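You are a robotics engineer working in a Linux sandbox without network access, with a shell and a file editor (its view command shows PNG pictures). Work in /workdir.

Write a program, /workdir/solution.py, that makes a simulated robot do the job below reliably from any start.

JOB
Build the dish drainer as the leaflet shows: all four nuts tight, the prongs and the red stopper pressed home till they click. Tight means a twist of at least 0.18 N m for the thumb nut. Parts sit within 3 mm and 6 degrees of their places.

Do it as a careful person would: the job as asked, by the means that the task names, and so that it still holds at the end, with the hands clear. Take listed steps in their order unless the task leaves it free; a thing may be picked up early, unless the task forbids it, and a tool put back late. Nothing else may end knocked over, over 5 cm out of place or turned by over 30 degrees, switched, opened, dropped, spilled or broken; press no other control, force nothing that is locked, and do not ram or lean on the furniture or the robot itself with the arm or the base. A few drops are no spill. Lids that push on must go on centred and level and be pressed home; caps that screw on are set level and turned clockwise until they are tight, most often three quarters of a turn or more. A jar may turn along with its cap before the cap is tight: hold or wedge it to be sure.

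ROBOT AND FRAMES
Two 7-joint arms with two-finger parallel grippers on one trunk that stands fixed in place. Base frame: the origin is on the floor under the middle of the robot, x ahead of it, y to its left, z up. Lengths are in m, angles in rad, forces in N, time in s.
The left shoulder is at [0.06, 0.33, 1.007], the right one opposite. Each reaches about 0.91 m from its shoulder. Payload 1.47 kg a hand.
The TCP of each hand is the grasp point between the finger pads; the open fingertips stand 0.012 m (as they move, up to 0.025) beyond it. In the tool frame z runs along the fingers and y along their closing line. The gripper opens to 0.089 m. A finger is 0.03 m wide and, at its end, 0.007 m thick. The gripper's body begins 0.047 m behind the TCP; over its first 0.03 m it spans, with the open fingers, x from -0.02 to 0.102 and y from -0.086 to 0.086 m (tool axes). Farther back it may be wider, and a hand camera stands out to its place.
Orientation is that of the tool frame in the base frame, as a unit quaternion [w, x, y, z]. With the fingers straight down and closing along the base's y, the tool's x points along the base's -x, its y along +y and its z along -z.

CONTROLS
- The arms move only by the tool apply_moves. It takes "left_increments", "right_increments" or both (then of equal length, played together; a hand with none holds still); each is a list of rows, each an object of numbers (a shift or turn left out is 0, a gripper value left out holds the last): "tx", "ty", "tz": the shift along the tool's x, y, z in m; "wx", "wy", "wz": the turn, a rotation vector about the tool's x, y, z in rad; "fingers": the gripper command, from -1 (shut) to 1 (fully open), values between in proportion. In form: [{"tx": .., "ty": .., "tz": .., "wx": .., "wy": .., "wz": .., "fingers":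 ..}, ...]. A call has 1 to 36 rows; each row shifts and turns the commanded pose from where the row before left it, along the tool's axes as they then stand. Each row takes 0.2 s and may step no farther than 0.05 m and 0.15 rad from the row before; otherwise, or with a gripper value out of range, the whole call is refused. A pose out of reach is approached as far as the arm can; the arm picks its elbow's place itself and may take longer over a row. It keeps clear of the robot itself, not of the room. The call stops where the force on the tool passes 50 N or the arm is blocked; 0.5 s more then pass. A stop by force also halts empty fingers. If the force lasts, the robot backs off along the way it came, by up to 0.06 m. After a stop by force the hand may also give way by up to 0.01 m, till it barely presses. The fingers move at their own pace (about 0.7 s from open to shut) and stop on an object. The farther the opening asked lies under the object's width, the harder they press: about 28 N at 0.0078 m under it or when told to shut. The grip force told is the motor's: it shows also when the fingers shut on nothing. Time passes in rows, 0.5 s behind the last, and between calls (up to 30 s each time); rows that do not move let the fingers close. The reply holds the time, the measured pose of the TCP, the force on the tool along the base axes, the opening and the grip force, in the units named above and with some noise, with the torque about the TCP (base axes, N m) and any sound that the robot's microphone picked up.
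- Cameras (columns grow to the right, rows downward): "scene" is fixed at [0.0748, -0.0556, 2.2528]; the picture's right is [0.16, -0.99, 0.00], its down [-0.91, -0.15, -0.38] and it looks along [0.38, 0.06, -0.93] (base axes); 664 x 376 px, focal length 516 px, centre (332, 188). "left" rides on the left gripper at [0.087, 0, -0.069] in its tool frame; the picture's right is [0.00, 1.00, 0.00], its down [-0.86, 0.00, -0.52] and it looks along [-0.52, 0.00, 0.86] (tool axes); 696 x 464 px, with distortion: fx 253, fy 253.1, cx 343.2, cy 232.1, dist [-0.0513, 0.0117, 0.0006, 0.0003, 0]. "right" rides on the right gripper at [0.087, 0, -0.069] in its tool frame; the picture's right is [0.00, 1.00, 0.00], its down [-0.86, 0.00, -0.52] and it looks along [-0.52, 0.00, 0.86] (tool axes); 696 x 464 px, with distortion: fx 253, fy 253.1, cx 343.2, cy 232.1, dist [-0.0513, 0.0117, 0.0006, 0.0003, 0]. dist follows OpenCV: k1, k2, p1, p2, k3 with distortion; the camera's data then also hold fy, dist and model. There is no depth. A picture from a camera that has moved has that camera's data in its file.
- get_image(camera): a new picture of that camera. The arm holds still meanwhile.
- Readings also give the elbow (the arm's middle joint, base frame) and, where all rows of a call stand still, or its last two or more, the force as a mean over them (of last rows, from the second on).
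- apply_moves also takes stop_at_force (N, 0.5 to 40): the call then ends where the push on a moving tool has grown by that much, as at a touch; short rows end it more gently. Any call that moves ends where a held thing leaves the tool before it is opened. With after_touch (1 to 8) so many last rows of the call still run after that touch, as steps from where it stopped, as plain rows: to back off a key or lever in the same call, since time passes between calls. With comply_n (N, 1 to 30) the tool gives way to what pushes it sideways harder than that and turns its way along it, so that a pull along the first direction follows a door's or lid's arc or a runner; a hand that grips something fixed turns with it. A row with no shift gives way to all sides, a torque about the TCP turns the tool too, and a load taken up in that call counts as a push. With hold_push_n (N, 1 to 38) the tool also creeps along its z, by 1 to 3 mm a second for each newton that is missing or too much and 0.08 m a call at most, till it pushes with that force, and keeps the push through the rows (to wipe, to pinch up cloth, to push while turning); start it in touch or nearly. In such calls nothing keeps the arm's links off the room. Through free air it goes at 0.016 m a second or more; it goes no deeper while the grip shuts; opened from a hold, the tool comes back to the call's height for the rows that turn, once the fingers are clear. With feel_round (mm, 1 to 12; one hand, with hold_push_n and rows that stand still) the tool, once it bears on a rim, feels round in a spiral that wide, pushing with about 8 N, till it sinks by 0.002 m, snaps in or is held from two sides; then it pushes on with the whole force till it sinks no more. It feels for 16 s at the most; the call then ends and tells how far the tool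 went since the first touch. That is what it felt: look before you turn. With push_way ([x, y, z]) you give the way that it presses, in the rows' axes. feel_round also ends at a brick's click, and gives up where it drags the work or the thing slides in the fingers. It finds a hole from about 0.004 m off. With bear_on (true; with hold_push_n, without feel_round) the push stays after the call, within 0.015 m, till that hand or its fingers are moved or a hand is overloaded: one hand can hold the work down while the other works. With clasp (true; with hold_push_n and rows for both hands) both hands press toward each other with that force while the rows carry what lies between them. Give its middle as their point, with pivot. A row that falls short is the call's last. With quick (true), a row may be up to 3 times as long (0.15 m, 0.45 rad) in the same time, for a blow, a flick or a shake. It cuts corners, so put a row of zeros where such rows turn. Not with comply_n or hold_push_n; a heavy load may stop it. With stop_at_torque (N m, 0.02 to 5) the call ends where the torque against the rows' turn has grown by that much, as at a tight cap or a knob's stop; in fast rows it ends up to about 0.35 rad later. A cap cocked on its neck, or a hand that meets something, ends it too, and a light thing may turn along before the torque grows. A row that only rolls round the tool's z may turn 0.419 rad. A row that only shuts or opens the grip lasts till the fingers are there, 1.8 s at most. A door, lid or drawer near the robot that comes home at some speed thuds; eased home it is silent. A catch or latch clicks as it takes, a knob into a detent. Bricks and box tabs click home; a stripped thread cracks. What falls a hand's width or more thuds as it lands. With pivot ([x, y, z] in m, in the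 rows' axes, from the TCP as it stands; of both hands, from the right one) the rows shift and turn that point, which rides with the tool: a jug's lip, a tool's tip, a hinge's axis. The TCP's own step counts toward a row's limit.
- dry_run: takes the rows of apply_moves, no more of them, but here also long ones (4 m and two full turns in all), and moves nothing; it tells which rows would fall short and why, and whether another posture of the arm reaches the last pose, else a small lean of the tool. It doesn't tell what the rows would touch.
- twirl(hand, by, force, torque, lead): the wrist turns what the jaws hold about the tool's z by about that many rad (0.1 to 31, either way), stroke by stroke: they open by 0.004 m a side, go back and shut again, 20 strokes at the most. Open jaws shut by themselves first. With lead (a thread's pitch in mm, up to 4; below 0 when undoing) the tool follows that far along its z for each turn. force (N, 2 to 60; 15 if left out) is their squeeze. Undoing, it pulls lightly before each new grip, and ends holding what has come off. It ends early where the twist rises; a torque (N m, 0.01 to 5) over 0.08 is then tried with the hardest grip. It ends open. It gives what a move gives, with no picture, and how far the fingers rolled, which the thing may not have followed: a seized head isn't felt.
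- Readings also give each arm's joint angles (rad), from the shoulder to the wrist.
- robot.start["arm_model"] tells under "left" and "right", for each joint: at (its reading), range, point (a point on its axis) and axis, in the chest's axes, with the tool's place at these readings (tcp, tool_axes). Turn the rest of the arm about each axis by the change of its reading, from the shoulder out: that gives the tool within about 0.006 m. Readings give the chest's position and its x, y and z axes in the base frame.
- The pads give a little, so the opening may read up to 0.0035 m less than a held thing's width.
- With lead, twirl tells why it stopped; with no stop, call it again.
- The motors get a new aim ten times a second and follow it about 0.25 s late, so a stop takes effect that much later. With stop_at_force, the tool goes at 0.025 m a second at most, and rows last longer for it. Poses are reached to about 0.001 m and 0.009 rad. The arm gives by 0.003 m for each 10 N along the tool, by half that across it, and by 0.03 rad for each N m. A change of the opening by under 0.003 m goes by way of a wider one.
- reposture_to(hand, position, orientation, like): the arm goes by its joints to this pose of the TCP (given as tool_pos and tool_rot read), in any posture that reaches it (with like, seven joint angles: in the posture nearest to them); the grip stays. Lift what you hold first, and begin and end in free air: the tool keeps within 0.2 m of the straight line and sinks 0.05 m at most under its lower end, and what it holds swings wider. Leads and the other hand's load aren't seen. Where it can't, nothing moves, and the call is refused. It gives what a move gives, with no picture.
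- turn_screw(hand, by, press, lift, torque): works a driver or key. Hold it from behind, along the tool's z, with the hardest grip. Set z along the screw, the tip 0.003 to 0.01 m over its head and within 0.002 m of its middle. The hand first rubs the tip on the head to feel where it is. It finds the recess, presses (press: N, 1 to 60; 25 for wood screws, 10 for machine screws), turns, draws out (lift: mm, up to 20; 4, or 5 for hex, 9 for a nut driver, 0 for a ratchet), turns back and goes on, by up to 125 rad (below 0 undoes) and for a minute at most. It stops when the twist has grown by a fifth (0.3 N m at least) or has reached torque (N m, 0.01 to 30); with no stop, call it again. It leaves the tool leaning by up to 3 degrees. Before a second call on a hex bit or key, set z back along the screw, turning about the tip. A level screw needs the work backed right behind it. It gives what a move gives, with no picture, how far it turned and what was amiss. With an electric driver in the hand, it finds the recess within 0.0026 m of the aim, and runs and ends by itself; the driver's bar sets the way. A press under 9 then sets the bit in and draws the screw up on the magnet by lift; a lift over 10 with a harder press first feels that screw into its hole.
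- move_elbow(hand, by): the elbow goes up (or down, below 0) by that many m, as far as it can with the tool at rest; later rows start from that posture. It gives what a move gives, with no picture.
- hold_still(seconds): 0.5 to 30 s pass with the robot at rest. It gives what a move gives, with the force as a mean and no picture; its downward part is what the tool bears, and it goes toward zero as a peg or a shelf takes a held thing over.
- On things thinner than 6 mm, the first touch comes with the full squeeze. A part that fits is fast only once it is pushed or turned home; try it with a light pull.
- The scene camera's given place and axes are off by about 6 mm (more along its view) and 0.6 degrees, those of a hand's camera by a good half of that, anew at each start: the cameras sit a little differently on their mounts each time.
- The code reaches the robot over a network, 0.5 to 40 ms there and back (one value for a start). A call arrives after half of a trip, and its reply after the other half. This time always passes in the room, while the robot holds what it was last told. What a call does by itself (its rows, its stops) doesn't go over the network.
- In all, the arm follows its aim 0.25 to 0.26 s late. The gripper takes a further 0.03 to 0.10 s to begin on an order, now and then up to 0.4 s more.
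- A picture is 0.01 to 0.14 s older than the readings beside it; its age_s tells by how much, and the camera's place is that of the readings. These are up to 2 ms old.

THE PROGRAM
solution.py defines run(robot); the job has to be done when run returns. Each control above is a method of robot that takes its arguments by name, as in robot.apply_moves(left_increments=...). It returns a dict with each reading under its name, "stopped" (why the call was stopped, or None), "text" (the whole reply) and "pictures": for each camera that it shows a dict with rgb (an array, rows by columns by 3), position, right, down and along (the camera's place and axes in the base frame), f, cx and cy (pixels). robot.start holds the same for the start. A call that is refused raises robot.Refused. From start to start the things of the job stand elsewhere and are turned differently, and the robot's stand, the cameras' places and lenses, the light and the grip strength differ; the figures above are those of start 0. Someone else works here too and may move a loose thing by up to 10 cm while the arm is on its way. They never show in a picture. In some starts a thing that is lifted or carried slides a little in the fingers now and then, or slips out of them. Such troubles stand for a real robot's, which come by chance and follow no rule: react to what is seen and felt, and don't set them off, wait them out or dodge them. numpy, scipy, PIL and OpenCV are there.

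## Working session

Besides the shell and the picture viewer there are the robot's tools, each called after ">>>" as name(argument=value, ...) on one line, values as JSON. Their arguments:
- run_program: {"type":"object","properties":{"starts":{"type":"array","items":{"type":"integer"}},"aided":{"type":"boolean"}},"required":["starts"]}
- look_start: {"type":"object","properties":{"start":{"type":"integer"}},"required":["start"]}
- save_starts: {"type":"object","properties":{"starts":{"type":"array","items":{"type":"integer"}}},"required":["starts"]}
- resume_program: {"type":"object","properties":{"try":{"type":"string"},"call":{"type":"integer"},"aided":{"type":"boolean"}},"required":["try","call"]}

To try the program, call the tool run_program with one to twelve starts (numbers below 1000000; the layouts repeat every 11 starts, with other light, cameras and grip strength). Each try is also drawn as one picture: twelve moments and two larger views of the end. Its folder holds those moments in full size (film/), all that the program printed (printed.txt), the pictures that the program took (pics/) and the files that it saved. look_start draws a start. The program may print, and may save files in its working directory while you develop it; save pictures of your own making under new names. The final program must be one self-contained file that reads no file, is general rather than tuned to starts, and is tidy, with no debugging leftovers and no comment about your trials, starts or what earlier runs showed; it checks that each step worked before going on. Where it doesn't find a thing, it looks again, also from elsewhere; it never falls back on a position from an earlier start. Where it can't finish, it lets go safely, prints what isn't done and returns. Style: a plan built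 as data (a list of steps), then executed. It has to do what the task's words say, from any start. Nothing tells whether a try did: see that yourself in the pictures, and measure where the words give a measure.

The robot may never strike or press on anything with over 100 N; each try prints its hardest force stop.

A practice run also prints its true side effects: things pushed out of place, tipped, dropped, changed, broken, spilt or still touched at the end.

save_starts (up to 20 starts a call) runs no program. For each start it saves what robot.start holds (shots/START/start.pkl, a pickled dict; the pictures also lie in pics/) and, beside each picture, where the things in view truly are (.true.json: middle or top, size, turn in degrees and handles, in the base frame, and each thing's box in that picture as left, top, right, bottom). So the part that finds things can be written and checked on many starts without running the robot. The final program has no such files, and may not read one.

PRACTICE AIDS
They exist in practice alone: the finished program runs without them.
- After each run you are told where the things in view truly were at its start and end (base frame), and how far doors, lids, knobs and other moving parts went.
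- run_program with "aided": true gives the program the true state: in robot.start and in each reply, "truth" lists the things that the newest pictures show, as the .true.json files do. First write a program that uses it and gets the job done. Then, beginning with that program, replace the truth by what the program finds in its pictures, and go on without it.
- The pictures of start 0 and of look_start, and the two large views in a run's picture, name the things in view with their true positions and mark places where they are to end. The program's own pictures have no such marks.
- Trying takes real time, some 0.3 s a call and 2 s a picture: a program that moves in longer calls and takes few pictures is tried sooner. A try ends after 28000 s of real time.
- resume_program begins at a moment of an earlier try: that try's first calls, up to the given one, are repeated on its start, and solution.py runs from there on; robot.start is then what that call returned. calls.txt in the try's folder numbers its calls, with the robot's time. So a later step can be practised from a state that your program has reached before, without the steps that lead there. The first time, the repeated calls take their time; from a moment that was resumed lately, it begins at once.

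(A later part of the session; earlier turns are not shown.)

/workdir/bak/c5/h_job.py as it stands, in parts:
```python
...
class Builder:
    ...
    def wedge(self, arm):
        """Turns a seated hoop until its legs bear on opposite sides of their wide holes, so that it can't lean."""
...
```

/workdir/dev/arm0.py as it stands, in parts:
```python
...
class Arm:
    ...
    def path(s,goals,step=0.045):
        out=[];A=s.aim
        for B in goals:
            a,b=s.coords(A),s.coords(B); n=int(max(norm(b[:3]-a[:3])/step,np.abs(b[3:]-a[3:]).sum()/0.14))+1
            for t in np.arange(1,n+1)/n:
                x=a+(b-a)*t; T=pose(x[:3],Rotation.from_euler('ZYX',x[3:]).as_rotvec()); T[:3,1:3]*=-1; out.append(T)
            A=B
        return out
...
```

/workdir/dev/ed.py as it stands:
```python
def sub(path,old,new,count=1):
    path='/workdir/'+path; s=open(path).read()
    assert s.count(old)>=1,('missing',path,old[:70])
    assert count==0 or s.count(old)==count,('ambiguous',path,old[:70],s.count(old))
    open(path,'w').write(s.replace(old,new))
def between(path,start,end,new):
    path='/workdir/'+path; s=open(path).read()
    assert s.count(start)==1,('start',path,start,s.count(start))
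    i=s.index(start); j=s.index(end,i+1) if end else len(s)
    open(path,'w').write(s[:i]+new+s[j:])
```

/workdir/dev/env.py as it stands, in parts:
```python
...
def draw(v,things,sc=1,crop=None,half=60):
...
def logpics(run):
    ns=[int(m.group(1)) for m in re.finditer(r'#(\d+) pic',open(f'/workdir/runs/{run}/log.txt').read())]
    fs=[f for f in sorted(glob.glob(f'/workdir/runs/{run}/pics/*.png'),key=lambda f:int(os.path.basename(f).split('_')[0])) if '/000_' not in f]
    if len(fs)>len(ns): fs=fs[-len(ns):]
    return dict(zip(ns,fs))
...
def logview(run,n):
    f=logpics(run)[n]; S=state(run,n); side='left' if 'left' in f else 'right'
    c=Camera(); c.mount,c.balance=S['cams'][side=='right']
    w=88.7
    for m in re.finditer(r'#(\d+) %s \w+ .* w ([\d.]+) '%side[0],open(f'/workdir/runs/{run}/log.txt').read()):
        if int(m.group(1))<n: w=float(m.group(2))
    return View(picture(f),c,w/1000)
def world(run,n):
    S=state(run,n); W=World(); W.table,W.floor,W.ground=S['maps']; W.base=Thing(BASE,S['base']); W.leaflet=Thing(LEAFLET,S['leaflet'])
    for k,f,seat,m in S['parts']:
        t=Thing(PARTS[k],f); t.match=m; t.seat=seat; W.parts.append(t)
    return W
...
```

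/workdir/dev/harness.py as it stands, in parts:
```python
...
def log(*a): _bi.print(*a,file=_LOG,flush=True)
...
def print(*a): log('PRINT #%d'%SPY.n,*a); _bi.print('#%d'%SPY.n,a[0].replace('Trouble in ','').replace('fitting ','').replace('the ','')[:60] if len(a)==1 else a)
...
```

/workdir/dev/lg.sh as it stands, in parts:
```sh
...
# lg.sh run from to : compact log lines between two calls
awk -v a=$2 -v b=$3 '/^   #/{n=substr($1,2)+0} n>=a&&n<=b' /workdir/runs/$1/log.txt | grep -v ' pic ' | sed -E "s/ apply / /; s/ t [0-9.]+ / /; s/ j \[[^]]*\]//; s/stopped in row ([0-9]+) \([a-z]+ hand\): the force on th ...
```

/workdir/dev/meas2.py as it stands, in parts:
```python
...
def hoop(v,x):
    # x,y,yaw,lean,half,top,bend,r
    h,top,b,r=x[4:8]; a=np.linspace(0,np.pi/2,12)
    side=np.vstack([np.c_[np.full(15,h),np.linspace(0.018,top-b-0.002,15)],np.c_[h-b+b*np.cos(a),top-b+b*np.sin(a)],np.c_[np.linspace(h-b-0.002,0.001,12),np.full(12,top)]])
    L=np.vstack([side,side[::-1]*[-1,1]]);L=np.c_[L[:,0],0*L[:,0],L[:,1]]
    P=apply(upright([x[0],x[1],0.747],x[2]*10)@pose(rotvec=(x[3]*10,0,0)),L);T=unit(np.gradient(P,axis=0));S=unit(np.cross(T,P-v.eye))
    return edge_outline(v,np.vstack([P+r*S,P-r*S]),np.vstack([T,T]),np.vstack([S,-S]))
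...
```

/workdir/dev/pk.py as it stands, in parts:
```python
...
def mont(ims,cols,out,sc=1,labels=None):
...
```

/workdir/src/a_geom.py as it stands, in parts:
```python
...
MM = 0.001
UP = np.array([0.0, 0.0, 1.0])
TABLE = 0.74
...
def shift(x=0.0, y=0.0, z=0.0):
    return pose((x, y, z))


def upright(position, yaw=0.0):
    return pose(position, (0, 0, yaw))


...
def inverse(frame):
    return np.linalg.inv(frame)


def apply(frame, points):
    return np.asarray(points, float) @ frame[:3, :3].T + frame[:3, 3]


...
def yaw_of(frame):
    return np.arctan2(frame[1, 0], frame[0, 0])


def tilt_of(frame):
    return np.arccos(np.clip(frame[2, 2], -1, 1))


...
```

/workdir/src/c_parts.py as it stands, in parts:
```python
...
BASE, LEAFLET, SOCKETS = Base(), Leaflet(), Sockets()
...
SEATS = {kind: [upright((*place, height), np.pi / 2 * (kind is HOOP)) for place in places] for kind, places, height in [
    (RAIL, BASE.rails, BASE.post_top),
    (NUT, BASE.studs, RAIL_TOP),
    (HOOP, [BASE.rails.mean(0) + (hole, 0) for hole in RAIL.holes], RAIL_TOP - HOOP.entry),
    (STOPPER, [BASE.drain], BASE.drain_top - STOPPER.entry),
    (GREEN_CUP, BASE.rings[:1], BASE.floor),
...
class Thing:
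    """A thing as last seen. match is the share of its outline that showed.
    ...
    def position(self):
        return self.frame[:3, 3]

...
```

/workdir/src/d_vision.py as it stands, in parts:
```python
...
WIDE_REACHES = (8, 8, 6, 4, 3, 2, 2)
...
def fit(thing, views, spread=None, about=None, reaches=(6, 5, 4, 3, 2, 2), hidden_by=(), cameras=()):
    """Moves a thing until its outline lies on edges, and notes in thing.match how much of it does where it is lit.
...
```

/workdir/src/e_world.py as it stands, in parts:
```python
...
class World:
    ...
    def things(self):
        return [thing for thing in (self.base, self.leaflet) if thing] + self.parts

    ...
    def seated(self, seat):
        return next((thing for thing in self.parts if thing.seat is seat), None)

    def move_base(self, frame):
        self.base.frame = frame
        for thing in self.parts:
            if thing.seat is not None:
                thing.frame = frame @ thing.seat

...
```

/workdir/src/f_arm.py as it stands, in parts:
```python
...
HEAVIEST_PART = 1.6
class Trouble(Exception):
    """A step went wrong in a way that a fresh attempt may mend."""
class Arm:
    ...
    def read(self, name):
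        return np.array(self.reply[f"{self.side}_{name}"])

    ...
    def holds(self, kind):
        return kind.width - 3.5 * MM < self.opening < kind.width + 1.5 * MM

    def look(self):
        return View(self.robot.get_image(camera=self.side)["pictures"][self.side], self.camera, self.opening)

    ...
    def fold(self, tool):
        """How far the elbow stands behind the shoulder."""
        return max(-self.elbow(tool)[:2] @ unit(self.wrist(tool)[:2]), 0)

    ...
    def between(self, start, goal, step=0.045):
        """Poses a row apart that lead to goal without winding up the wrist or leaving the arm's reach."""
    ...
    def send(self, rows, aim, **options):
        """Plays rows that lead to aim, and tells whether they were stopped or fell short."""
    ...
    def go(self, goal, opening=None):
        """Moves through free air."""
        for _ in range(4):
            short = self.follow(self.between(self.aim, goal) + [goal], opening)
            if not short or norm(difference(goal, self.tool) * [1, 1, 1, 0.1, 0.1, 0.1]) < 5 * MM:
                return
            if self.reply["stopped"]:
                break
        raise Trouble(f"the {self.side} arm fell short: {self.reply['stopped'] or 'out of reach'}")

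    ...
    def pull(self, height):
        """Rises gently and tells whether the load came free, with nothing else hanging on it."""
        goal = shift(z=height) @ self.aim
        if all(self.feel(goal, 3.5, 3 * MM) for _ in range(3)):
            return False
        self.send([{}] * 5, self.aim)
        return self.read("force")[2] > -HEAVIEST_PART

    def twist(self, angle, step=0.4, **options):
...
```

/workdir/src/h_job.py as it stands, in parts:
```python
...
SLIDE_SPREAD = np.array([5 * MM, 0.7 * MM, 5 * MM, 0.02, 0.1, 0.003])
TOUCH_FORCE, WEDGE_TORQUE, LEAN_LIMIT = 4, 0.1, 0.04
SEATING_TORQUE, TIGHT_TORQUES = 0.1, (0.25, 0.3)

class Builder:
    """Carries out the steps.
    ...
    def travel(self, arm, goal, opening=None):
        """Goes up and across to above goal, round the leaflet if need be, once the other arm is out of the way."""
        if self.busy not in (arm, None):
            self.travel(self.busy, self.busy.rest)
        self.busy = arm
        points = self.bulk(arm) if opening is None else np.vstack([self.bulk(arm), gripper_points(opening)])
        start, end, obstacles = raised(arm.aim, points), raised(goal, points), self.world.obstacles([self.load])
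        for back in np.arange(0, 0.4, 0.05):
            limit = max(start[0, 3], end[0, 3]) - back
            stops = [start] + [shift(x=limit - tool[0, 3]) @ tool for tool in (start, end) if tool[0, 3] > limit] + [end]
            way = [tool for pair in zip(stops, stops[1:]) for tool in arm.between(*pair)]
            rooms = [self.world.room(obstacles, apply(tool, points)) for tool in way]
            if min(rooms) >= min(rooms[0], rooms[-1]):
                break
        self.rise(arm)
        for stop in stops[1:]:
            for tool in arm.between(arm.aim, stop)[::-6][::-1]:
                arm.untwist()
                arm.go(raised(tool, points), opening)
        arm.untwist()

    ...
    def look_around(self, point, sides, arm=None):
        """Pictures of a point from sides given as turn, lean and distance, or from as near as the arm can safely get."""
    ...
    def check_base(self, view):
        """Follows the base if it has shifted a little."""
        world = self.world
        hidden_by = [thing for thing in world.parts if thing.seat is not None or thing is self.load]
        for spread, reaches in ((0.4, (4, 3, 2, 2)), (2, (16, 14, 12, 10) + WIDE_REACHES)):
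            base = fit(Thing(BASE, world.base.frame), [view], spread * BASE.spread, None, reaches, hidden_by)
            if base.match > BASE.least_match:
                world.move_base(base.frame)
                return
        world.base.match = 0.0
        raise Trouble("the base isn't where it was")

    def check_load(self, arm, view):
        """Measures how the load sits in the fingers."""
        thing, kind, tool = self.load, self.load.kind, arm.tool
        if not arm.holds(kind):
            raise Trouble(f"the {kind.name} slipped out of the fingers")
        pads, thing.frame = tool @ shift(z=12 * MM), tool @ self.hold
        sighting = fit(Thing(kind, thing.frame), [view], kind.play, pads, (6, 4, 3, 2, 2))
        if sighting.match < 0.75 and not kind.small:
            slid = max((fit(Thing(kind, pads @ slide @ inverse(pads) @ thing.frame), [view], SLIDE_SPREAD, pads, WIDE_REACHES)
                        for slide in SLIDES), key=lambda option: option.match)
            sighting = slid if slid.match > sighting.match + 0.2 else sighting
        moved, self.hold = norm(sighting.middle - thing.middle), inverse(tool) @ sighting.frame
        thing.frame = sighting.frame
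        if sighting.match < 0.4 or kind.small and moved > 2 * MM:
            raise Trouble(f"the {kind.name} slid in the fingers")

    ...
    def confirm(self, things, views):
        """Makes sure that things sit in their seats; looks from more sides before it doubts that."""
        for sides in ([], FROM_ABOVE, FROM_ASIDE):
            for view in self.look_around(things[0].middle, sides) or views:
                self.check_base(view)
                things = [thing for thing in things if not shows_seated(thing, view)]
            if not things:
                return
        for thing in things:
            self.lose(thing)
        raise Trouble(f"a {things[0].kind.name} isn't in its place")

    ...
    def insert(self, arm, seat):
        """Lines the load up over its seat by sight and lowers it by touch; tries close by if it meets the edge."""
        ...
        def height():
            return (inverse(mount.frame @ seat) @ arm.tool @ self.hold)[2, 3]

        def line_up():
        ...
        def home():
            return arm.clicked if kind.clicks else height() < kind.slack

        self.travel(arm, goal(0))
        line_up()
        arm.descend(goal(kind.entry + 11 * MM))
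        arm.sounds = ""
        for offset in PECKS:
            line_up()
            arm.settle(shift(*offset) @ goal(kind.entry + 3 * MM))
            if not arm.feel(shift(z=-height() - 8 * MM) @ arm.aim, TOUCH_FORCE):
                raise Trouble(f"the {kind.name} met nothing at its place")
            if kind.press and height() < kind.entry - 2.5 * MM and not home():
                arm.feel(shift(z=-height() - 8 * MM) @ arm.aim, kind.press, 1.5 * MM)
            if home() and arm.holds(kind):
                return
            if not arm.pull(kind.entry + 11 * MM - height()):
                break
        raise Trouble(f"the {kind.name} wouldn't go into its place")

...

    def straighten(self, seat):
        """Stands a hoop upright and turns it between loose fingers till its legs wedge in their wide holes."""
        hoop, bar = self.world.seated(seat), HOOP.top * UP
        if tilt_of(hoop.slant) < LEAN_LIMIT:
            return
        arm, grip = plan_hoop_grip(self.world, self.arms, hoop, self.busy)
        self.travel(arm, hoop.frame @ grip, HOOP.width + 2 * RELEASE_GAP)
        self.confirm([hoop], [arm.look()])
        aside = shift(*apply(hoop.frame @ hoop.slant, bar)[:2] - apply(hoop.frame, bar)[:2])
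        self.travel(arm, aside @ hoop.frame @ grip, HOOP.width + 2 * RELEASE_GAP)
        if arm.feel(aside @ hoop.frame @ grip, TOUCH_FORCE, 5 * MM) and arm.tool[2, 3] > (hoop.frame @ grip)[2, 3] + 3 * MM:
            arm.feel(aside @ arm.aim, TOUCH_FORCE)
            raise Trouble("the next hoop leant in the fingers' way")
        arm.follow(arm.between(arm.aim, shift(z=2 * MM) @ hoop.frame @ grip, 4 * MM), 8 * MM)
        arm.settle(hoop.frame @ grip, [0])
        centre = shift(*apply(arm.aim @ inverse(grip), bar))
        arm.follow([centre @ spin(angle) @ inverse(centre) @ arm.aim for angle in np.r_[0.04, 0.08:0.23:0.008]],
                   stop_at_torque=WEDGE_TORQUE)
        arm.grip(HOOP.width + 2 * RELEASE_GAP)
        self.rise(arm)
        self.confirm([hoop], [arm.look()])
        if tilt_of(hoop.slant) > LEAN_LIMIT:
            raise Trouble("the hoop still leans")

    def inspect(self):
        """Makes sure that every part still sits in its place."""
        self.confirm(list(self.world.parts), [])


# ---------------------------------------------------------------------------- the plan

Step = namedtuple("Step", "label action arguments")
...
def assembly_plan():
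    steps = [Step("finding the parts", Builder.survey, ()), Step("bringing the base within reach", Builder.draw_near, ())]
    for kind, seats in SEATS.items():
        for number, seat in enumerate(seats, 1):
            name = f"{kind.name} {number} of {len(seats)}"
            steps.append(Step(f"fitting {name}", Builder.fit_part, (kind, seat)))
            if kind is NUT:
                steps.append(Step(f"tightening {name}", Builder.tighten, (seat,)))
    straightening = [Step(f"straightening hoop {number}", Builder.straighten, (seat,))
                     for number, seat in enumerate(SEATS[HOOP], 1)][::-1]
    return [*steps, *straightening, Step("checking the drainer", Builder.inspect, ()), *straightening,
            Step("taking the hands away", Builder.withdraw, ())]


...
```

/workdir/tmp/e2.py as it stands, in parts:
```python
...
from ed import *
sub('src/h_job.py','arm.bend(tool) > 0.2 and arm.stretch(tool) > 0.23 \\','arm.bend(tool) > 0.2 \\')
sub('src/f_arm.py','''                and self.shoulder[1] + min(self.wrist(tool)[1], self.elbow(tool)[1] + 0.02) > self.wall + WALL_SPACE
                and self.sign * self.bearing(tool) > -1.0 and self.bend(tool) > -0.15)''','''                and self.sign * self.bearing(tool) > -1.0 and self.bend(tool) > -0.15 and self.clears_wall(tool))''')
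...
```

```bash
cd /workdir; python - <<'E'
import glob,re
for f in sorted(glob.glob('runs/01[789]_*/log.txt')):
    L=open(f).read().split('\n'); out=[]; kind=None; ins=False
    for i,l in enumerate(L):
        if l.startswith('> pick_up'): kind=l.split("'")[1]; ins=False
        if l.startswith('> insert'): ins=True; out.append('|') if kind=='rail' else 0
        if l.startswith('> recover') or l.startswith('  truth'): ins=False
        if ins and kind=='rail' and "'stop_at_force': 4}" in l:
            z=lambda s: float(re.search(r'\[\s*(\S+)\s+(\S+)\s+(\S+?)\s*\]',s).group(3))
            out.append('%.0f'%(32-(z(L[i-1])-z(l))))
    print(f[5:17],*out)
E
sed -n '/#28[5-9] /,/#300 /p' runs/019_start195/log.txt | cut -c1-170 | head -50
```

```text
017_start154 | -0 | 0
017_start155 | 28 4 | 0
017_start156 | -0 | 28 -1
017_start157 | 1 | 0
017_start158 | 1 | 0
017_start159 | 30 30 30 30 30 29 0 | 0
017_start160 | 30 11 | 24
017_start161 | 29 12 | -0
017_start162 | 11 | 29 0
017_start163 | 15 | | 0
017_start164 | 27 0 | -1
017_start165 | 8 | -0
018_start176 | | | 27 | 20
018_start177 | 15 | -0
018_start178 | -0 | 1
018_start179 | 29 9 | 1
018_start180 | 19 | 0
018_start181 | | 6 | -0
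018_start182 | 1 | 29 2
018_start183 | 30 30 30 30 30 30 14 | 0
018_start184 | -1 | 28 28 29 28 31 1
018_start185 | 0 | 28 3
018_start186 | 0
018_start187 | 24 | 16 | 16 | 25
019_start188 | 1 | 29 -0
019_start189 | 0 | 29 -0
019_start190 | 0 | -0
019_start191 | 30 29 30 29 30 30 4 | 2
019_start192 | -0 | 0
019_start193 | 13 | 0
019_start194 | 28 | 0 | 4
019_start195 | 31 30 30 30 30 29 31 31 30 30 30 31 30 30 30 | 30 30 31 30 30 30 30 22 | 32 32 32 32 | 32 30 28 32 32 32 16
019_start196 | 1 | -0
019_start197 | 0 | -1
019_start198 | -0 | 28 8
   #285 l apply 7 t 354.9 [664.1 120.1 933.2] F [0.1, -0.1, -0.1] Tz 0.0 w 88.9 0.0 j [0.2 0.1 0.1 1.3]   
   #286 l apply 7 t 356.8 [664.5 116.6 926.1] F [0.7, -0.8, 0.6] Tz 0.0 w 88.9 0.1 j [ 0.2  0.2 -0.   0.7]   
   #287 pic left
   #288 l apply 2 t 357.7 [664.1 115.5 926.9] F [0.6, 0.1, 0.0] Tz 0.01 w 88.9 0.1 j [ 0.2  0.2 -0.   0.6]   
   #289 l apply 7 t 359.7 [662.2 110.5 927. ] F [0.3, -0.4, -1.0] Tz 0.0 w 88.9 0.0 j [ 0.2  0.3 -0.2  0. ]   
   #290 l apply 7 t 361.6 [660.4 105.8 927.2] F [-0.4, -1.5, -0.1] Tz -0.02 w 88.9 0.1 j [ 0.2  0.3 -0.4 -0.6]   
   #291 pic left
   #292 l apply 2 t 362.5 [658.8 102.4 927.7] F [0.2, 0.2, 0.5] Tz 0.01 w 88.9 0.1 j [ 0.2  0.3 -0.4 -0.7]   
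   #293 l apply 7 t 364.5 [650.5  86.3 933.7] F [0.0, -0.1, 0.1] Tz -0.02 w 88.9 0.0 j [ 0.1  0.5 -0.5 -1.2]   
   #294 l repos 0 t 365.6 [650.1  86.3 933.6] F [-1.2, -0.1, -0.5] Tz 0.0 w 88.9 0.0 j [ 0.4  0.2 -0.3 -1.3] {'position': [0.6505, 0.0863, 0.9337], 'orientation': [0.092,
   #295 l apply 7 t 367.5 [643.2  71.6 939.7] F [-0.2, 0.1, -0.1] Tz -0.02 w 88.9 0.0 j [ 0.3  0.3 -0.5 -1.8]   
   #296 pic left
  fit check_base base m0.88 [0.6 1.2 0.  0.  0.  2.8] [592.5  54.2 740. ]
  seated rail False m0.11 [0. 0. 0. 0. 0. 0.]
  fit check_base base m0.89 [-0.  -1.3  0.   0.   0.  -1.7] [592.5  52.9 740. ]
  seated rail False m0.09 [0. 0. 0. 0. 0. 0.]
  fit check_base base m0.82 [ 0.3 -0.3  0.   0.   0.  -4.6] [592.7  52.6 740. ]
  seated rail False m0.01 [0. 0. 0. 0. 0. 0.]
  fit check_base base m0.73 [ 0.4 -0.8  0.   0.   0.   1.5] [593.1  51.9 740. ]
  seated rail False m0.02 [0. 0. 0. 0. 0. 0.]
PRINT #296 Trouble in fitting rail 1 of 2: a rail isn't in its place
> recover
> look_around
   #297 l apply 3 t 368.9 [652.1  79.6 945.7] F [0.3, -0.1, -0.1] Tz 0.0 w 88.9 0.1 j [ 0.3  0.3 -0.3 -1.8]   
   #298 l apply 7 t 370.8 [680.  107.7 965.6] F [0.6, 0.5, -0.3] Tz 0.02 w 88.9 0.1 j [ 0.2  0.2 -0.1 -1.5]   
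   #299 pic left
   #300 l apply 6 t 372.6 [644.  139.6 952.6] F [0.1, 0.1, -0.6] Tz -0.04 w 88.9 0.2 j [ 0.1  0.2  0.1 -1.2]   
```

```bash
cd /workdir; python - <<'E'
import sys; sys.path.insert(0,'dev')
from ed import *
f='src/f_arm.py'; j='src/h_job.py'
sub(f,'''        self.send([{}] * 5, self.aim)
        return self.read("force")[2] > -HEAVIEST_PART
''','''        for _ in range(4):
            if self.read("force")[2] > -HEAVIEST_PART:
                return True
            self.send([{}] * 3, self.aim)
        return False
''')
sub(f,'kind.width + 1.5 * MM','kind.width + 2.3 * MM')
sub(j,'''        for stop in stops[1:]:
            for tool in arm.between(arm.aim, stop)[::-6][::-1]:''','''        for stop in stops[1:]:
            stride = 3 if max(arm.fold(arm.aim), arm.fold(stop)) > 0.06 else 6
            for tool in arm.between(arm.aim, stop)[::-stride][::-1]:''')
between(j,'        for spread, reaches in ((0.4, (4, 3, 2, 2))','    def check_load','''        best = Thing(BASE, world.base.frame)
        for spread, reaches, enough in BASE_FITS:
            base = fit(Thing(BASE, world.base.frame), [view], spread, None, reaches, hidden_by)
            best = base if base.match > best.match + 0.05 else best
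            if best.match > enough:
                world.move_base(upright((*best.position[:2], TABLE), yaw_of(best.frame)))
                return
        world.base.match = 0.0
        raise Trouble("the base isn't where it was")

''')
sub(j,'''TOUCH_FORCE, WEDGE_TORQUE, LEAN_LIMIT = 4, 0.1, 0.04
''','''BASE_FITS = [(0.4 * BASE.spread, (4, 3, 2, 2), 0.8),
             (np.array([2 * MM, 2 * MM, 2 * MM, 0.01, 0.01, 0.02]), (6, 5, 4, 3, 2, 2), 0.6),
             (2 * BASE.spread, (16, 14, 12, 10) + WIDE_REACHES, BASE.least_match)]
TOUCH_FORCE, WEDGE_TORQUE, WEDGED_LEAN, LEAN_LIMIT = 4, 0.1, 0.027, 0.045
''')
sub(j,'''            return (inverse(mount.frame @ seat) @ arm.tool @ self.hold)[2, 3]
''','''            return (apply(inverse(mount.frame @ seat) @ arm.tool @ self.hold, kind.inside) - kind.inside)[:, 2].max()
''')
sub(j,'shift(z=-height() - 8 * MM)','shift(z=-height() - 14 * MM)',2)
sub(j,'''            if home() and arm.holds(kind):''','''            if home() and height() > 10 * MM:
                self.check_load(arm, arm.look())
            if home() and arm.holds(kind):''')
sub(j,'kind.small and moved > 2 * MM','kind.small and moved > 3 * MM')
sub(j,'''        if tilt_of(hoop.slant) < LEAN_LIMIT:
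            return
''','''        if tilt_of(hoop.slant) < WEDGED_LEAN:
            return
''')
sub(j,'''        aside = shift(*apply(hoop.frame @ hoop.slant''','''        if tilt_of(hoop.slant) < WEDGED_LEAN:
            return
        aside = shift(*apply(hoop.frame @ hoop.slant''')
sub(j,'''        if tilt_of(hoop.slant) > LEAN_LIMIT:
            raise Trouble("the hoop still leans")''','''        if tilt_of(hoop.slant) > WEDGED_LEAN:
            raise Trouble("the hoop still leans")''')
sub(j,'''        self.confirm(list(self.world.parts), [])
''','''        self.confirm(list(self.world.parts), [])
        if any(tilt_of(self.world.seated(seat).slant) > LEAN_LIMIT for seat in SEATS[HOOP]):
            raise Trouble("a hoop leans")
''')
sub(j,'''Step("checking the drainer", Builder.inspect, ()), *straightening,
''','''Step("checking the drainer", Builder.inspect, ()),
''')
E
grep -h "seated hoop True" runs/019_*/log.txt | python -c "
import sys,re,numpy as np
v=np.array([[float(x) for x in re.findall(r'-?\d+\.\d*',l)] for l in sys.stdin])
t=np.hypot(v[:,4],v[:,5]); print(np.histogram(t,[0,5,10,15,20,27,35,45,60,90,200]))"
cat dev/fin.py; python dev/fin.py 019
```

```text
(array([ 18,  31,  36,  21,   9,   5,   4,   1,   0, 126]), array([  0,   5,  10,  15,  20,  27,  35,  45,  60,  90, 200]))
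import sys,glob,re,numpy as np
from numpy import array
for f in sorted(glob.glob(f'/workdir/runs/{sys.argv[1]}_*/log.txt')):
    L=[l for l in open(f) if l.startswith('  FINAL')]
    if not L: print(f[14:26],'-'); continue
    T=eval(L[-1][8:]); print(f[14:26],'hoops',sorted([(p[0],t) for n,p,t in T if n=='hoop']),'other tilt',[(n,t) for n,p,t in T if n!='hoop' and t>0],'cups',[p for n,p,t in T if n=='cup'],open(f).read()[-18:].strip()[:10])
019_start188 hoops [(-111, 0), (-80, 1), (-50, 1), (-21, 0), (9, 0), (34, 8)] other tilt [] cups [[127, 72, 52], [127, -9, 52]] 826.425689
019_start189 hoops [(-112, 1), (-82, 0), (-54, 2), (-22, 1), (8, 0), (39, 0)] other tilt [] cups [[126, 74, 52], [127, -10, 52]] 3171.02512
019_start190 hoops [(-111, 0), (-81, 0), (-51, 0), (-21, 0), (8, 1), (38, 1)] other tilt [] cups [[127, 72, 52], [127, -9, 52]] 003.932390
019_start191 hoops [(-112, 0), (-81, 0), (-51, 0), (-21, 0), (8, 0), (38, 1)] other tilt [] cups [[127, 73, 52], [127, -9, 52]] 395.477488
019_start192 hoops [(-112, 0), (-82, 0), (-51, 0), (-21, 0), (8, 0), (38, 0)] other tilt [] cups [[126, 73, 52], [127, -9, 52]] 950.261422
019_start193 hoops [(-111, 0), (-81, 0), (-51, 1), (-22, 1), (10, 0), (39, 1)] other tilt [] cups [[127, 73, 52], [127, -9, 52]] 3473.27490
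019_start194 hoops [(-112, 0), (-82, 1), (-52, 0), (-22, 0), (9, 1), (38, 0)] other tilt [] cups [[127, 73, 52], [126, -10, 52]] 498.928219
019_start195 -
019_start196 hoops [(-110, 0), (-81, 1), (-52, 2), (-20, 0), (10, 1), (41, 0)] other tilt [] cups [[128, 73, 52], [127, -10, 52]] 801.864358
019_start197 hoops [(-111, 1), (-81, 1), (-50, 0), (-21, 2), (10, 0), (39, 0)] other tilt [] cups [[128, 71, 52], [127, -11, 52]] 917.918007
019_start198 hoops [(-111, 1), (-81, 1), (-51, 0), (-22, 1), (8, 1), (38, 1)] other tilt [] cups [[127, 72, 52], [126, -10, 52]] 094.619369
```

```bash
cd /workdir; for r in 188 189 196 197; do echo == $r; n=$(grep -n "stop_at_torque': 0.1}" runs/019_start$r/log.txt | grep " w [6-9]\.[0-9] " | head -1 | cut -d: -f1); tail -n +$((n-12)) runs/019_start$r/log.txt | grep "seated hoop\|stop_at_torque\|truth\|PRINT\|FINAL" | sed 's/{.stop_at_torque.: 0.1}//; s/ j \[[^]]*\]//; s/stopped in//' | cut -c1-135; done
```

```text
== 188
  seated hoop True m0.95 [  -0.2   -1.1   -0.  -123.3    2.6   -2.3]
   #1025 r apply 20 t 1502.7 [ 655.6 -130.1  867.6] F [-0.9, 0.1, 0.1] Tz -0.44 w 9.2 15.8  STOP  row 14 (right hand): the torque grew 
  seated hoop True m0.97 [ -0.   -0.7  -0.1 -29.    2.1   1.9]
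  truth [(' hoop', [38, 28, 67], 0, 1)]
  seated hoop True m0.95 [  -0.1   -1.    -0.  -123.6    1.6   -1.8]
   #1035 r apply 20 t 1514.5 [ 654.8 -100.1  867.4] F [0.2, 0.3, -0.9] Tz -0.07 w 9.3 3.1  STOP  row 12 (right hand): the torque grew b
  seated hoop True m0.92 [  -0.8   -1.2    0.1 -126.6   -9.3   -1.2]
PRINT #1038 Trouble in straightening hoop 5: the hoop still leans
  seated hoop True m0.95 [   0.1   -1.4   -0.1 -129.3    1.8   -3.8]
   #1045 r apply 20 t 1526.2 [ 653.1 -100.2  867.6] F [0.1, -0.3, 0.6] Tz -0.09 w 8.9 3.6  STOP  row 11 (right hand): the torque grew b
  seated hoop True m0.88 [-0.1 -0.7 -0.1 -0.9 -0.7  3.4]
  truth [(' hoop', [9, 27, 67], 1, 0)]
  seated hoop True m0.90 [  -0.4   -1.    -0.  -125.1    5.7   -2.8]
   #1055 r apply 20 t 1536.9 [652.7 -70.6 866.7] F [0.7, 0.0, 0.0] Tz -0.38 w 8.5 14.0  STOP  row 12 (right hand): the torque grew by t
  seated hoop True m0.90 [-0.1 -0.3 -0.   6.3  1.5  3.7]
  truth [(' hoop', [-21, 27, 67], 1, 0)]
  seated hoop True m0.97 [   0.1   -1.2   -0.1 -130.9    1.4   -4.5]
   #1065 r apply 20 t 1548.0 [651.2 -40.3 868.5] F [-0.4, -0.1, 0.6] Tz -0.46 w 9.1 15.9  STOP  row 13 (right hand): the torque grew by
  seated hoop True m0.93 [  -0.8   -1.1    0.  -127.3   -7.9   -1.8]
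PRINT #1068 Trouble in straightening hoop 3: the hoop still leans
  seated hoop True m0.92 [  -0.6   -0.9    0.  -124.9   -0.6   -1.1]
   #1075 r apply 20 t 1560.2 [651.4 -41.  868.6] F [0.5, -0.3, 0.2] Tz -0.12 w 9.5 2.6  STOP  row 13 (right hand): the torque grew by t
  seated hoop True m0.89 [-0.5 -0.3 -0.1 10.2 -8.2  3.1]
  truth [(' hoop', [-50, 26, 67], 0, 1)]
  seated hoop True m0.92 [  -0.6   -1.2   -0.  -128.     2.5   -2.5]
   #1085 r apply 20 t 1572.7 [649.9 -10.  867.2] F [0.3, -0.5, 0.5] Tz -0.11 w 9.6 3.3  STOP  row 13 (right hand): the torque grew by t
  seated hoop True m0.89 [-0.5 -0.3 -0.1  9.8 -4.2  2.3]
  truth [(' hoop', [-80, 26, 67], 0, 0)]
  seated hoop True m0.92 [  -0.    -1.    -0.2 -126.9    3.8   -3.1]
   #1095 r apply 20 t 1584.7 [649.4  19.5 868.1] F [-0.3, 0.4, 0.0] Tz -0.06 w 9.5 3.3  STOP  row 13 (right hand): the torque grew by t
  seated hoop True m0.90 [ 0.3 -0.  -0.2  6.7  0.7  4.7]
  truth [(' hoop', [-111, 27, 67], 1, 0)]
  seated hoop True m0.87 [ 0.1  0.2  0.1 19.3  0.4  4.6]
  seated hoop True m0.86 [-0.2 -0.2 -0.1  9.7  6.8  4.7]
  seated hoop True m0.95 [ 0.  -0.3  0.2 11.5 -6.8  1.8]
  seated hoop True m0.93 [   0.2   -1.8   -0.1 -134.5    1.7   -5.7]
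  seated hoop True m0.97 [ 0.5 -0.2  0.2  6.  -0.3  5.7]
  seated hoop True m0.96 [-0.2 -0.2 -0.2  3.2 13.1  4.1]
  FINAL [('base', [0, 0, 24], 0), ('rail', [-36, 82, 28], 0), ('rail', [-36, -28, 28], 0), ('hoop', [9, 27, 67], 0), ('hoop', [34, 27, 
  seated hoop True m0.90 [  -0.5   -1.    -0.1 -124.2    6.5   -4. ]
   #1121 r apply 20 t 1617.3 [ 655.1 -130.   867.5] F [0.2, -0.2, 0.1] Tz -0.48 w 8.8 15.2  STOP  row 13 (right hand): the torque grew 
  seated hoop True m0.85 [ 0.3 -0.4 -0.1  4.4  4.6  4.8]
  truth [(' hoop', [39, 28, 67], 1, 0)]
PRINT #1126 The dish drainer is built.
== 189
  truth []
  seated hoop True m0.89 [  -0.1   -1.9   -0.1 -132.    -0.6    3.2]
   #883 l apply 20 t 1298.7 [555.1  15.2 868.1] F [0.9, -0.2, -0.7] Tz -0.43 w 9.0 15.3  STOP  row 14 (left hand): the torque grew by t
  seated hoop True m0.83 [-0.2 -0.4 -0.1  2.3  0.5 11.9]
  truth [(' hoop', [39, 27, 67], 1, 0)]
  seated hoop True m0.91 [   0.1   -1.1   -0.1 -131.8   -3.6    4.1]
   #893 l apply 20 t 1310.6 [555.7  44.8 867.5] F [0.4, 0.3, 0.3] Tz -0.08 w 8.7 2.9  STOP  row 12 (left hand): the torque grew by the 
  seated hoop True m0.78 [-0.6 -0.3  0.   6.2 -4.  12.4]
  truth [(' hoop', [9, 28, 67], 1, 0)]
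  seated hoop True m0.94 [   0.5   -1.2   -0.1 -131.     4.8    4.7]
   #903 l apply 20 t 1322.1 [557.7  74.4 868.3] F [0.8, 1.3, 0.1] Tz -0.46 w 9.2 15.8  STOP  row 14 (left hand): the torque grew by the
  seated hoop True m0.80 [ 0.  -0.1 -0.  11.   3.6 10.9]
  truth [(' hoop', [-21, 28, 67], 1, 0)]
  seated hoop True m0.94 [  -0.1   -1.1    0.  -127.7    4.     6.1]
   #913 l apply 20 t 1334.5 [558.2 105.4 867.3] F [-0.4, 0.0, 0.6] Tz -0.07 w 9.5 3.3  STOP  row 15 (left hand): the torque grew by the
  seated hoop True m0.89 [ -0.8  -0.3  -0.  -37.  -11.4   8.5]
  truth [(' hoop', [-53, 28, 67], 1, 2)]
  seated hoop True m0.95 [   0.    -1.4   -0.1 -133.4   -5.1    3.8]
   #923 l apply 20 t 1346.6 [560.1 134.9 867.4] F [0.0, 0.1, -0.7] Tz -0.04 w 9.7 3.7  STOP  row 14 (left hand): the torque grew by the
  seated hoop True m0.76 [-0.5 -0.1  0.1  4.4 -3.7 13.8]
  truth [(' hoop', [-81, 28, 67], 1, 0)]
  seated hoop True m0.92 [  -0.2   -0.8    0.  -126.7    2.     7.2]
   #933 l apply 20 t 1359.0 [562.8 164.1 868.4] F [0.0, 0.3, -0.1] Tz -0.09 w 9.4 2.9  STOP  row 14 (left hand): the torque grew by the
  seated hoop True m0.86 [-0.6  0.6  0.  14.6  0.4  9.3]
  truth [(' hoop', [-112, 28, 67], 1, 1)]
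  seated hoop True m0.85 [ 0.1  1.3  0.1 22.5 -1.5  7.9]
  seated hoop True m0.97 [-0.4  0.6 -0.1  3.9 -6.7 12. ]
  seated hoop True m0.92 [-0.4  0.2  0.1  5.   2.9 13.4]
  seated hoop True m0.85 [-0.3  1.3 -0.  14.8  1.8 15. ]
  seated hoop True m0.86 [-0.2  0.4 -0.1 -1.4 -1.6 14.2]
  seated hoop True m0.99 [ -0.1   0.6   0.1 -34.5  -2.    7.7]
  FINAL [('base', [0, 1, 24], 0), ('rail', [-37, -27, 28], 0), ('rail', [-37, 83, 28], 0), ('hoop', [39, 28, 67], 0), ('hoop', [8, 28, 
PRINT #955 The dish drainer is built.
== 196
  truth []
  seated hoop True m0.95 [   0.4   -1.4   -0.1 -131.3    0.7    5.3]
   #1140 l apply 20 t 1585.1 [626.1  20.5 866.6] F [-0.2, 0.5, 1.0] Tz -0.4 w 8.8 15.2  STOP  row 15 (left hand): the torque grew by th
  seated hoop True m0.88 [-0.5 -0.3 -0.1  5.1 -0.9 14.2]
  truth [(' hoop', [40, 27, 67], 1, 0)]
  seated hoop True m0.94 [   0.3   -1.4   -0.  -128.4    0.9    6.4]
   #1150 l apply 20 t 1597.2 [625.1  51.9 867.4] F [-0.1, -0.1, 0.1] Tz -0.09 w 9.1 3.5  STOP  row 12 (left hand): the torque grew by t
  seated hoop True m0.90 [ -0.6  -0.4   0.2 -19.7   1.3  11.3]
  truth [(' hoop', [9, 26, 67], 1, 1)]
  seated hoop True m0.92 [  -0.1   -1.6    0.  -131.2   -2.2    7.2]
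   #1160 l apply 20 t 1608.8 [623.5  81.  868.1] F [0.6, -0.3, -0.2] Tz -0.09 w 8.6 3.0  STOP  row 13 (left hand): the torque grew by t
  seated hoop True m0.85 [-0.8 -0.7  0.2 -5.7 -0.6 13.7]
  truth [(' hoop', [-20, 27, 67], 1, 0)]
  seated hoop True m0.91 [  -0.5   -1.3    0.  -129.9    1.1    5.9]
   #1170 l apply 20 t 1620.2 [620.7 110.2 866.8] F [1.8, -0.6, 0.2] Tz -0.48 w 9.0 15.8  STOP  row 15 (left hand): the torque grew by t
  seated hoop True m0.90 [ -0.8  -0.1   0.1 -32.4  -8.5   8. ]
  truth [(' hoop', [-51, 26, 67], 1, 2)]
  seated hoop True m0.91 [  -0.    -1.4   -0.  -130.7   -0.9    6.5]
   #1180 l apply 20 t 1632.1 [620.3 141.4 867.4] F [0.0, -0.7, -0.5] Tz -0.06 w 9.7 2.9  STOP  row 14 (left hand): the torque grew by t
  seated hoop True m0.95 [ -0.9  -0.7   0.3 -15.4  -3.2  12.5]
  truth [(' hoop', [-81, 27, 67], 1, 1)]
  seated hoop True m0.89 [   0.2   -1.1   -0.  -130.2    1.6    6.8]
   #1190 l apply 20 t 1644.2 [616.6 170.  867.7] F [-0.5, -0.3, 0.7] Tz -0.08 w 9.4 2.7  STOP  row 15 (left hand): the torque grew by t
  seated hoop True m0.87 [-0.8 -0.1  0.2  0.5 -0.4 15.6]
  truth [(' hoop', [-110, 26, 67], 1, 0)]
  seated hoop True m0.76 [  0.4  -0.7   0.1  -3.6 -19.6  10.4]
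  seated hoop True m0.97 [  0.3  -0.8   0.3 -15.8  -7.7  13.7]
  seated hoop True m0.96 [  0.   -1.3   0.3 -43.2 -14.6  10.8]
  seated hoop True m0.95 [  0.5  -0.8   0.3  -7.5 -11.4  15.5]
  seated hoop True m0.77 [  0.7  -1.    0.1 -26.2  -8.1  13.8]
  seated hoop True m0.88 [ 0.3 -0.1  0.1 14.5 -9.8 18.1]
  FINAL [('base', [2, 0, 24], 0), ('rail', [-34, -27, 28], 0), ('rail', [-35, 83, 28], 0), ('hoop', [-20, 28, 67], 0), ('hoop', [-52, 2
  seated hoop True m0.87 [ -0.2  -0.2  -0.3 -32.5  -7.1  10.2]
   #1215 l apply 20 t 1676.6 [621.7 111.  867.9] F [-0.4, -0.1, -0.5] Tz -0.12 w 9.2 3.2  STOP  row 13 (left hand): the torque grew by 
  seated hoop True m0.94 [ -0.6  -0.6   0.1 -12.6   0.2  11.3]
  truth [(' hoop', [-51, 27, 67], 1, 1)]
PRINT #1220 The dish drainer is built.
== 197
  truth [('prong', [-120, -87, 52], 224, 0)]
  seated hoop True m0.92 [   0.    -1.1   -0.  -131.1    3.9   -1.7]
   #811 l apply 20 t 1218.2 [642.2 -36.  868.6] F [1.0, -0.3, -0.4] Tz -0.09 w 8.4 2.9  STOP  row 10 (left hand): the torque grew by th
  seated hoop True m0.81 [-0.  -0.7  0.  -3.   2.2  7.4]
  truth [(' hoop', [40, 27, 67], 1, 0)]
  seated hoop True m0.93 [  -0.3   -1.8   -0.  -131.2   -4.6   -1.3]
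   #821 l apply 20 t 1229.7 [643.7  -6.2 867.8] F [-0.5, 0.6, 0.6] Tz -0.45 w 8.9 14.7  STOP  row 14 (left hand): the torque grew by th
  seated hoop True m0.89 [-0.1 -0.8  0.1  5.9 -8.1  6.4]
  truth [(' hoop', [10, 26, 67], 1, 0)]
  seated hoop True m0.93 [  -0.5   -1.8    0.1 -126.4   -2.9    0.9]
   #831 l apply 20 t 1241.7 [642.8  25.7 867.5] F [-0.5, 0.9, -0.2] Tz -0.11 w 9.5 3.0  STOP  row 13 (left hand): the torque grew by th
  seated hoop True m0.86 [ -0.1  -0.7   0.1 -14.6  -4.6   5.1]
  truth [(' hoop', [-21, 26, 67], 1, 1)]
  seated hoop True m0.94 [  -0.2   -1.5   -0.  -126.3    2.8    0.2]
   #841 l apply 20 t 1254.0 [642.3  54.4 867.4] F [-0.2, -0.4, 0.1] Tz -0.11 w 9.3 3.5  STOP  row 14 (left hand): the torque grew by th
  seated hoop True m0.94 [-0.  -0.4 -0.1  0.3 -4.1  4.2]
  truth [(' hoop', [-50, 26, 67], 1, 0)]
  seated hoop True m0.92 [   0.2   -1.9   -0.1 -131.9    4.6   -1.2]
   #851 l apply 20 t 1266.4 [642.5  85.4 867.4] F [1.0, 0.1, 1.0] Tz -0.12 w 9.3 3.7  STOP  row 13 (left hand): the torque grew by the 
  seated hoop True m0.87 [  0.   -0.7   0.1 -13.8   3.5   4.4]
  truth [(' hoop', [-81, 27, 67], 1, 1)]
  seated hoop True m0.93 [  -0.4   -1.5    0.1 -126.4    7.     2.4]
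   #861 l apply 20 t 1278.0 [641.3 115.  868. ] F [-0.6, -0.1, 0.1] Tz -0.09 w 8.9 3.5  STOP  row 12 (left hand): the torque grew by th
  seated hoop True m0.89 [-0.2 -0.6  0.1 -9.8  3.3  6.2]
  truth [(' hoop', [-111, 27, 67], 1, 1)]
  seated hoop True m0.91 [  0.2  -0.8   0.  -11.2  -6.8   5.5]
  seated hoop True m0.85 [ 0.1 -0.8 -0.1 -4.6 -5.2  9.2]
  seated hoop True m0.92 [-0.2 -0.7  0.1 -8.5  9.5  7.3]
  seated hoop True m0.93 [-0.6 -0.2 -0.1  9.2  0.2 10.2]
  seated hoop True m0.90 [  0.4  -1.3   0.1 -34.   10.1   7.7]
  seated hoop True m0.99 [  0.4  -1.   -0.2 -21.4  -1.2   7.3]
  FINAL [('base', [0, -1, 24], 0), ('rail', [-35, 81, 28], 0), ('rail', [-36, -29, 28], 0), ('hoop', [-21, 26, 67], 2), ('hoop', [-50, 
PRINT #882 The dish drainer is built.
```

```bash
cd /workdir; python - <<'E'
import sys; sys.path.insert(0,'dev')
from ed import *
j='src/h_job.py'
between(j,'    def straighten','        arm, grip = plan_hoop_grip','''    def wedge(self, hoop):
        """Stands a hoop upright and turns it between loose fingers till its legs wedge in their wide holes."""
        bar = HOOP.top * UP
''')
sub(j,'''        if tilt_of(hoop.slant) > WEDGED_LEAN:
            raise Trouble("the hoop still leans")''','''
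    def straighten(self, seat):
        hoop = self.world.seated(seat)
        for _ in range(3):
            if tilt_of(hoop.slant) > WEDGED_LEAN:
                self.wedge(hoop)
        if tilt_of(hoop.slant) > LEAN_LIMIT:
            raise Trouble("the hoop still leans")''')
sub(j,'for view in self.look_around(things[0].middle, sides) or views:','for view in self.look_around(things[0].middle, sides)[::-1] or views:')
E
cat dev/t20.py; cd dev; python - <<'E'
from env import *
run='019_start195'
ns=[n for n in logpics(run) if 297<=n<=330]; print(ns,[n for n in logpics(run) if 470<=n<=520])
ims=[draw(logview(run,n),[]) for n in ns[:4]]+[draw(logview('014_start132',n),[]) for n in [n for n in logpics('014_start132') if 56<=n<=70][:2]]
mont(ims,2,'/workdir/tmp/m.png')
E
grep -n "PRINT\|SEEN\|spot" ../runs/019_start195/log.txt | cut -c1-200 | sed -n 8,40p
```

```text
from env import *
# replay of a recover: RUN:from:to:kind:x,y (mm)  (the loose thing of that kind nearest to x,y is removed) :px,py doubt
for a in sys.argv[1:]:
    run,f,t,k,xy,d=a.split(':'); f,t=int(f),int(t); W=world(run,f); k=[p for p in PARTS if p.name.startswith(k)][0]
    for p in W.parts:
        if p.seat is not None: p.seat=min(SEATS[p.kind],key=lambda s:norm(s[:3,3]-p.seat[:3,3]))
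    vs=[logview(run,n) for n in logpics(run) if f<=n<=t]
    if xy: W.parts.remove(min(W.loose(k),key=lambda p:norm(p.position[:2]-np.array(eval(xy))*MM)))
    old={id(p):p.middle for p in W.parts}; t0=time.time()
    W.check_seats(vs); W.update(vs,around(np.array(eval(d))*MM,0.3))
    print(a,len(vs),'views %ds'%(time.time()-t0),len(W.parts),'parts')
    for p in W.parts:
        if id(p) not in old or norm(p.middle-old[id(p)])>3*MM or not p.match: print('   ',p.kind.name,p.middle*1000,'T%d yaw %d m%.2f'%(np.degrees(tilt_of(p.frame)),np.degrees(yaw_of(p.frame)),p.match),'SEATED' if p.seat is not None else '')
[299, 302, 305, 308, 311, 315, 319, 324, 329] [474, 477, 480, 483, 486, 489, 493, 497, 502, 507, 512, 516, 520]
84:  spot nut [595.3 577.7 740. ] T0 s0.71 m0.87 [503.2 446.5 744. ] T0 s0.70 m0.84 [416.3 162.1 740. ] T0 s0.76 m0.83 [373.6 331.7 740. ] T0 s0.65 m0.68
259:PRINT #186 Trouble in fitting rail 1 of 2: the rail wouldn't go into its place
274:  SEEN [('hoop', [0.62, -0.166, 0.791], 5), ('hoop', [0.62, -0.318, 0.791], 5), ('hoop', [0.62, -0.356, 0.791], 5)]
426:PRINT #296 Trouble in fitting rail 1 of 2: a rail isn't in its place
478:  spot rail [543.9 301.9 744. ] T0 s0.64 m0.89
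479:  SEEN [('rail', [0.673, 0.089, 0.788], 6), ('hoop', [0.62, -0.166, 0.791], 5), ('hoop', [0.62, -0.318, 0.791], 5), ('hoop', [0.62, -0.356, 0.791], 5)]
548:PRINT #369 Trouble in fitting rail 1 of 2: the rail wouldn't go into its place
564:  SEEN [('rail', [0.668, 0.09, 0.787], 6), ('hoop', [0.62, -0.166, 0.791], 5), ('hoop', [0.62, -0.318, 0.791], 5), ('hoop', [0.62, -0.356, 0.791], 5)]
713:PRINT #474 Trouble in fitting rail 1 of 2: a rail isn't in its place
764:  spot rail
765:  SEEN [('rail', [0.675, 0.117, 0.781], 12), ('hoop', [0.62, -0.166, 0.791], 5), ('hoop', [0.62, -0.318, 0.791], 5), ('hoop', [0.62, -0.356, 0.791], 5)]
820:  spot rail
866:  spot rail
867:  spot pink cup
917:  spot rail
918:  spot hoop [ 975.3 -633.9  777.3] T91 s0.42 m0.69 [ 950.1 -560.7  787.8] T91 s0.40 m0.64 [ 907.7 -447.   806. ] T90 s0.39 m0.63
919:  spot pink cup
920:  spot stopper [ 508.  -265.2  744. ] T0 s0.42 m0.97
969:  spot rail
970:  spot hoop [ 620.1 -359.4  747. ] T4 s0.69 m0.81 [ 620.3 -245.1  747. ] T4 s0.67 m0.80 [ 620.2 -321.3  747. ] T5 s0.69 m0.77 [ 620.4 -283.4  747. ] T4 s0.68 m0.77 [ 620.4 -207.1  747. ] T4 s0.63 
971:  spot pink cup [ 584.  -436.9  740. ] T0 s0.53 m0.72
972:  spot prong [753.9 483.8 740. ] T0 s0.30 m0.56
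973:  spot stopper [ 507.3 -281.8  744. ] T0 s0.79 m0.93
974:  spot nut [373.3 335.5 740. ] T0 s0.35 m0.58 [562.1 197.3 748. ] T0 s0.44 m0.53 [502.8 449.7 744. ] T0 s0.36 m0.54
975:PRINT #628 Trouble in fitting rail 1 of 2: no loose rail was found
1032:  spot rail
1033:  spot prong [742.9 437.1 740. ] T0 s0.78 m0.98 [568.2 487.5 744. ] T0 s0.73 m0.90 [405.4 412.1 744. ] T0 s0.71 m0.84
1034:  spot nut [503.6 446.7 744. ] T0 s0.71 m0.88 [595.7 577.5 740. ] T0 s0.72 m0.82 [416.9 162.5 740. ] T0 s0.70 m0.77 [374.3 331.7 740. ] T0 s0.77 m0.72
1080:  spot rail
1081:  spot pink cup
1131:  spot rail
1132:  spot hoop [675.4 -96.2 751. ] T1 s0.31 m0.78
1133:  spot pink cup
```

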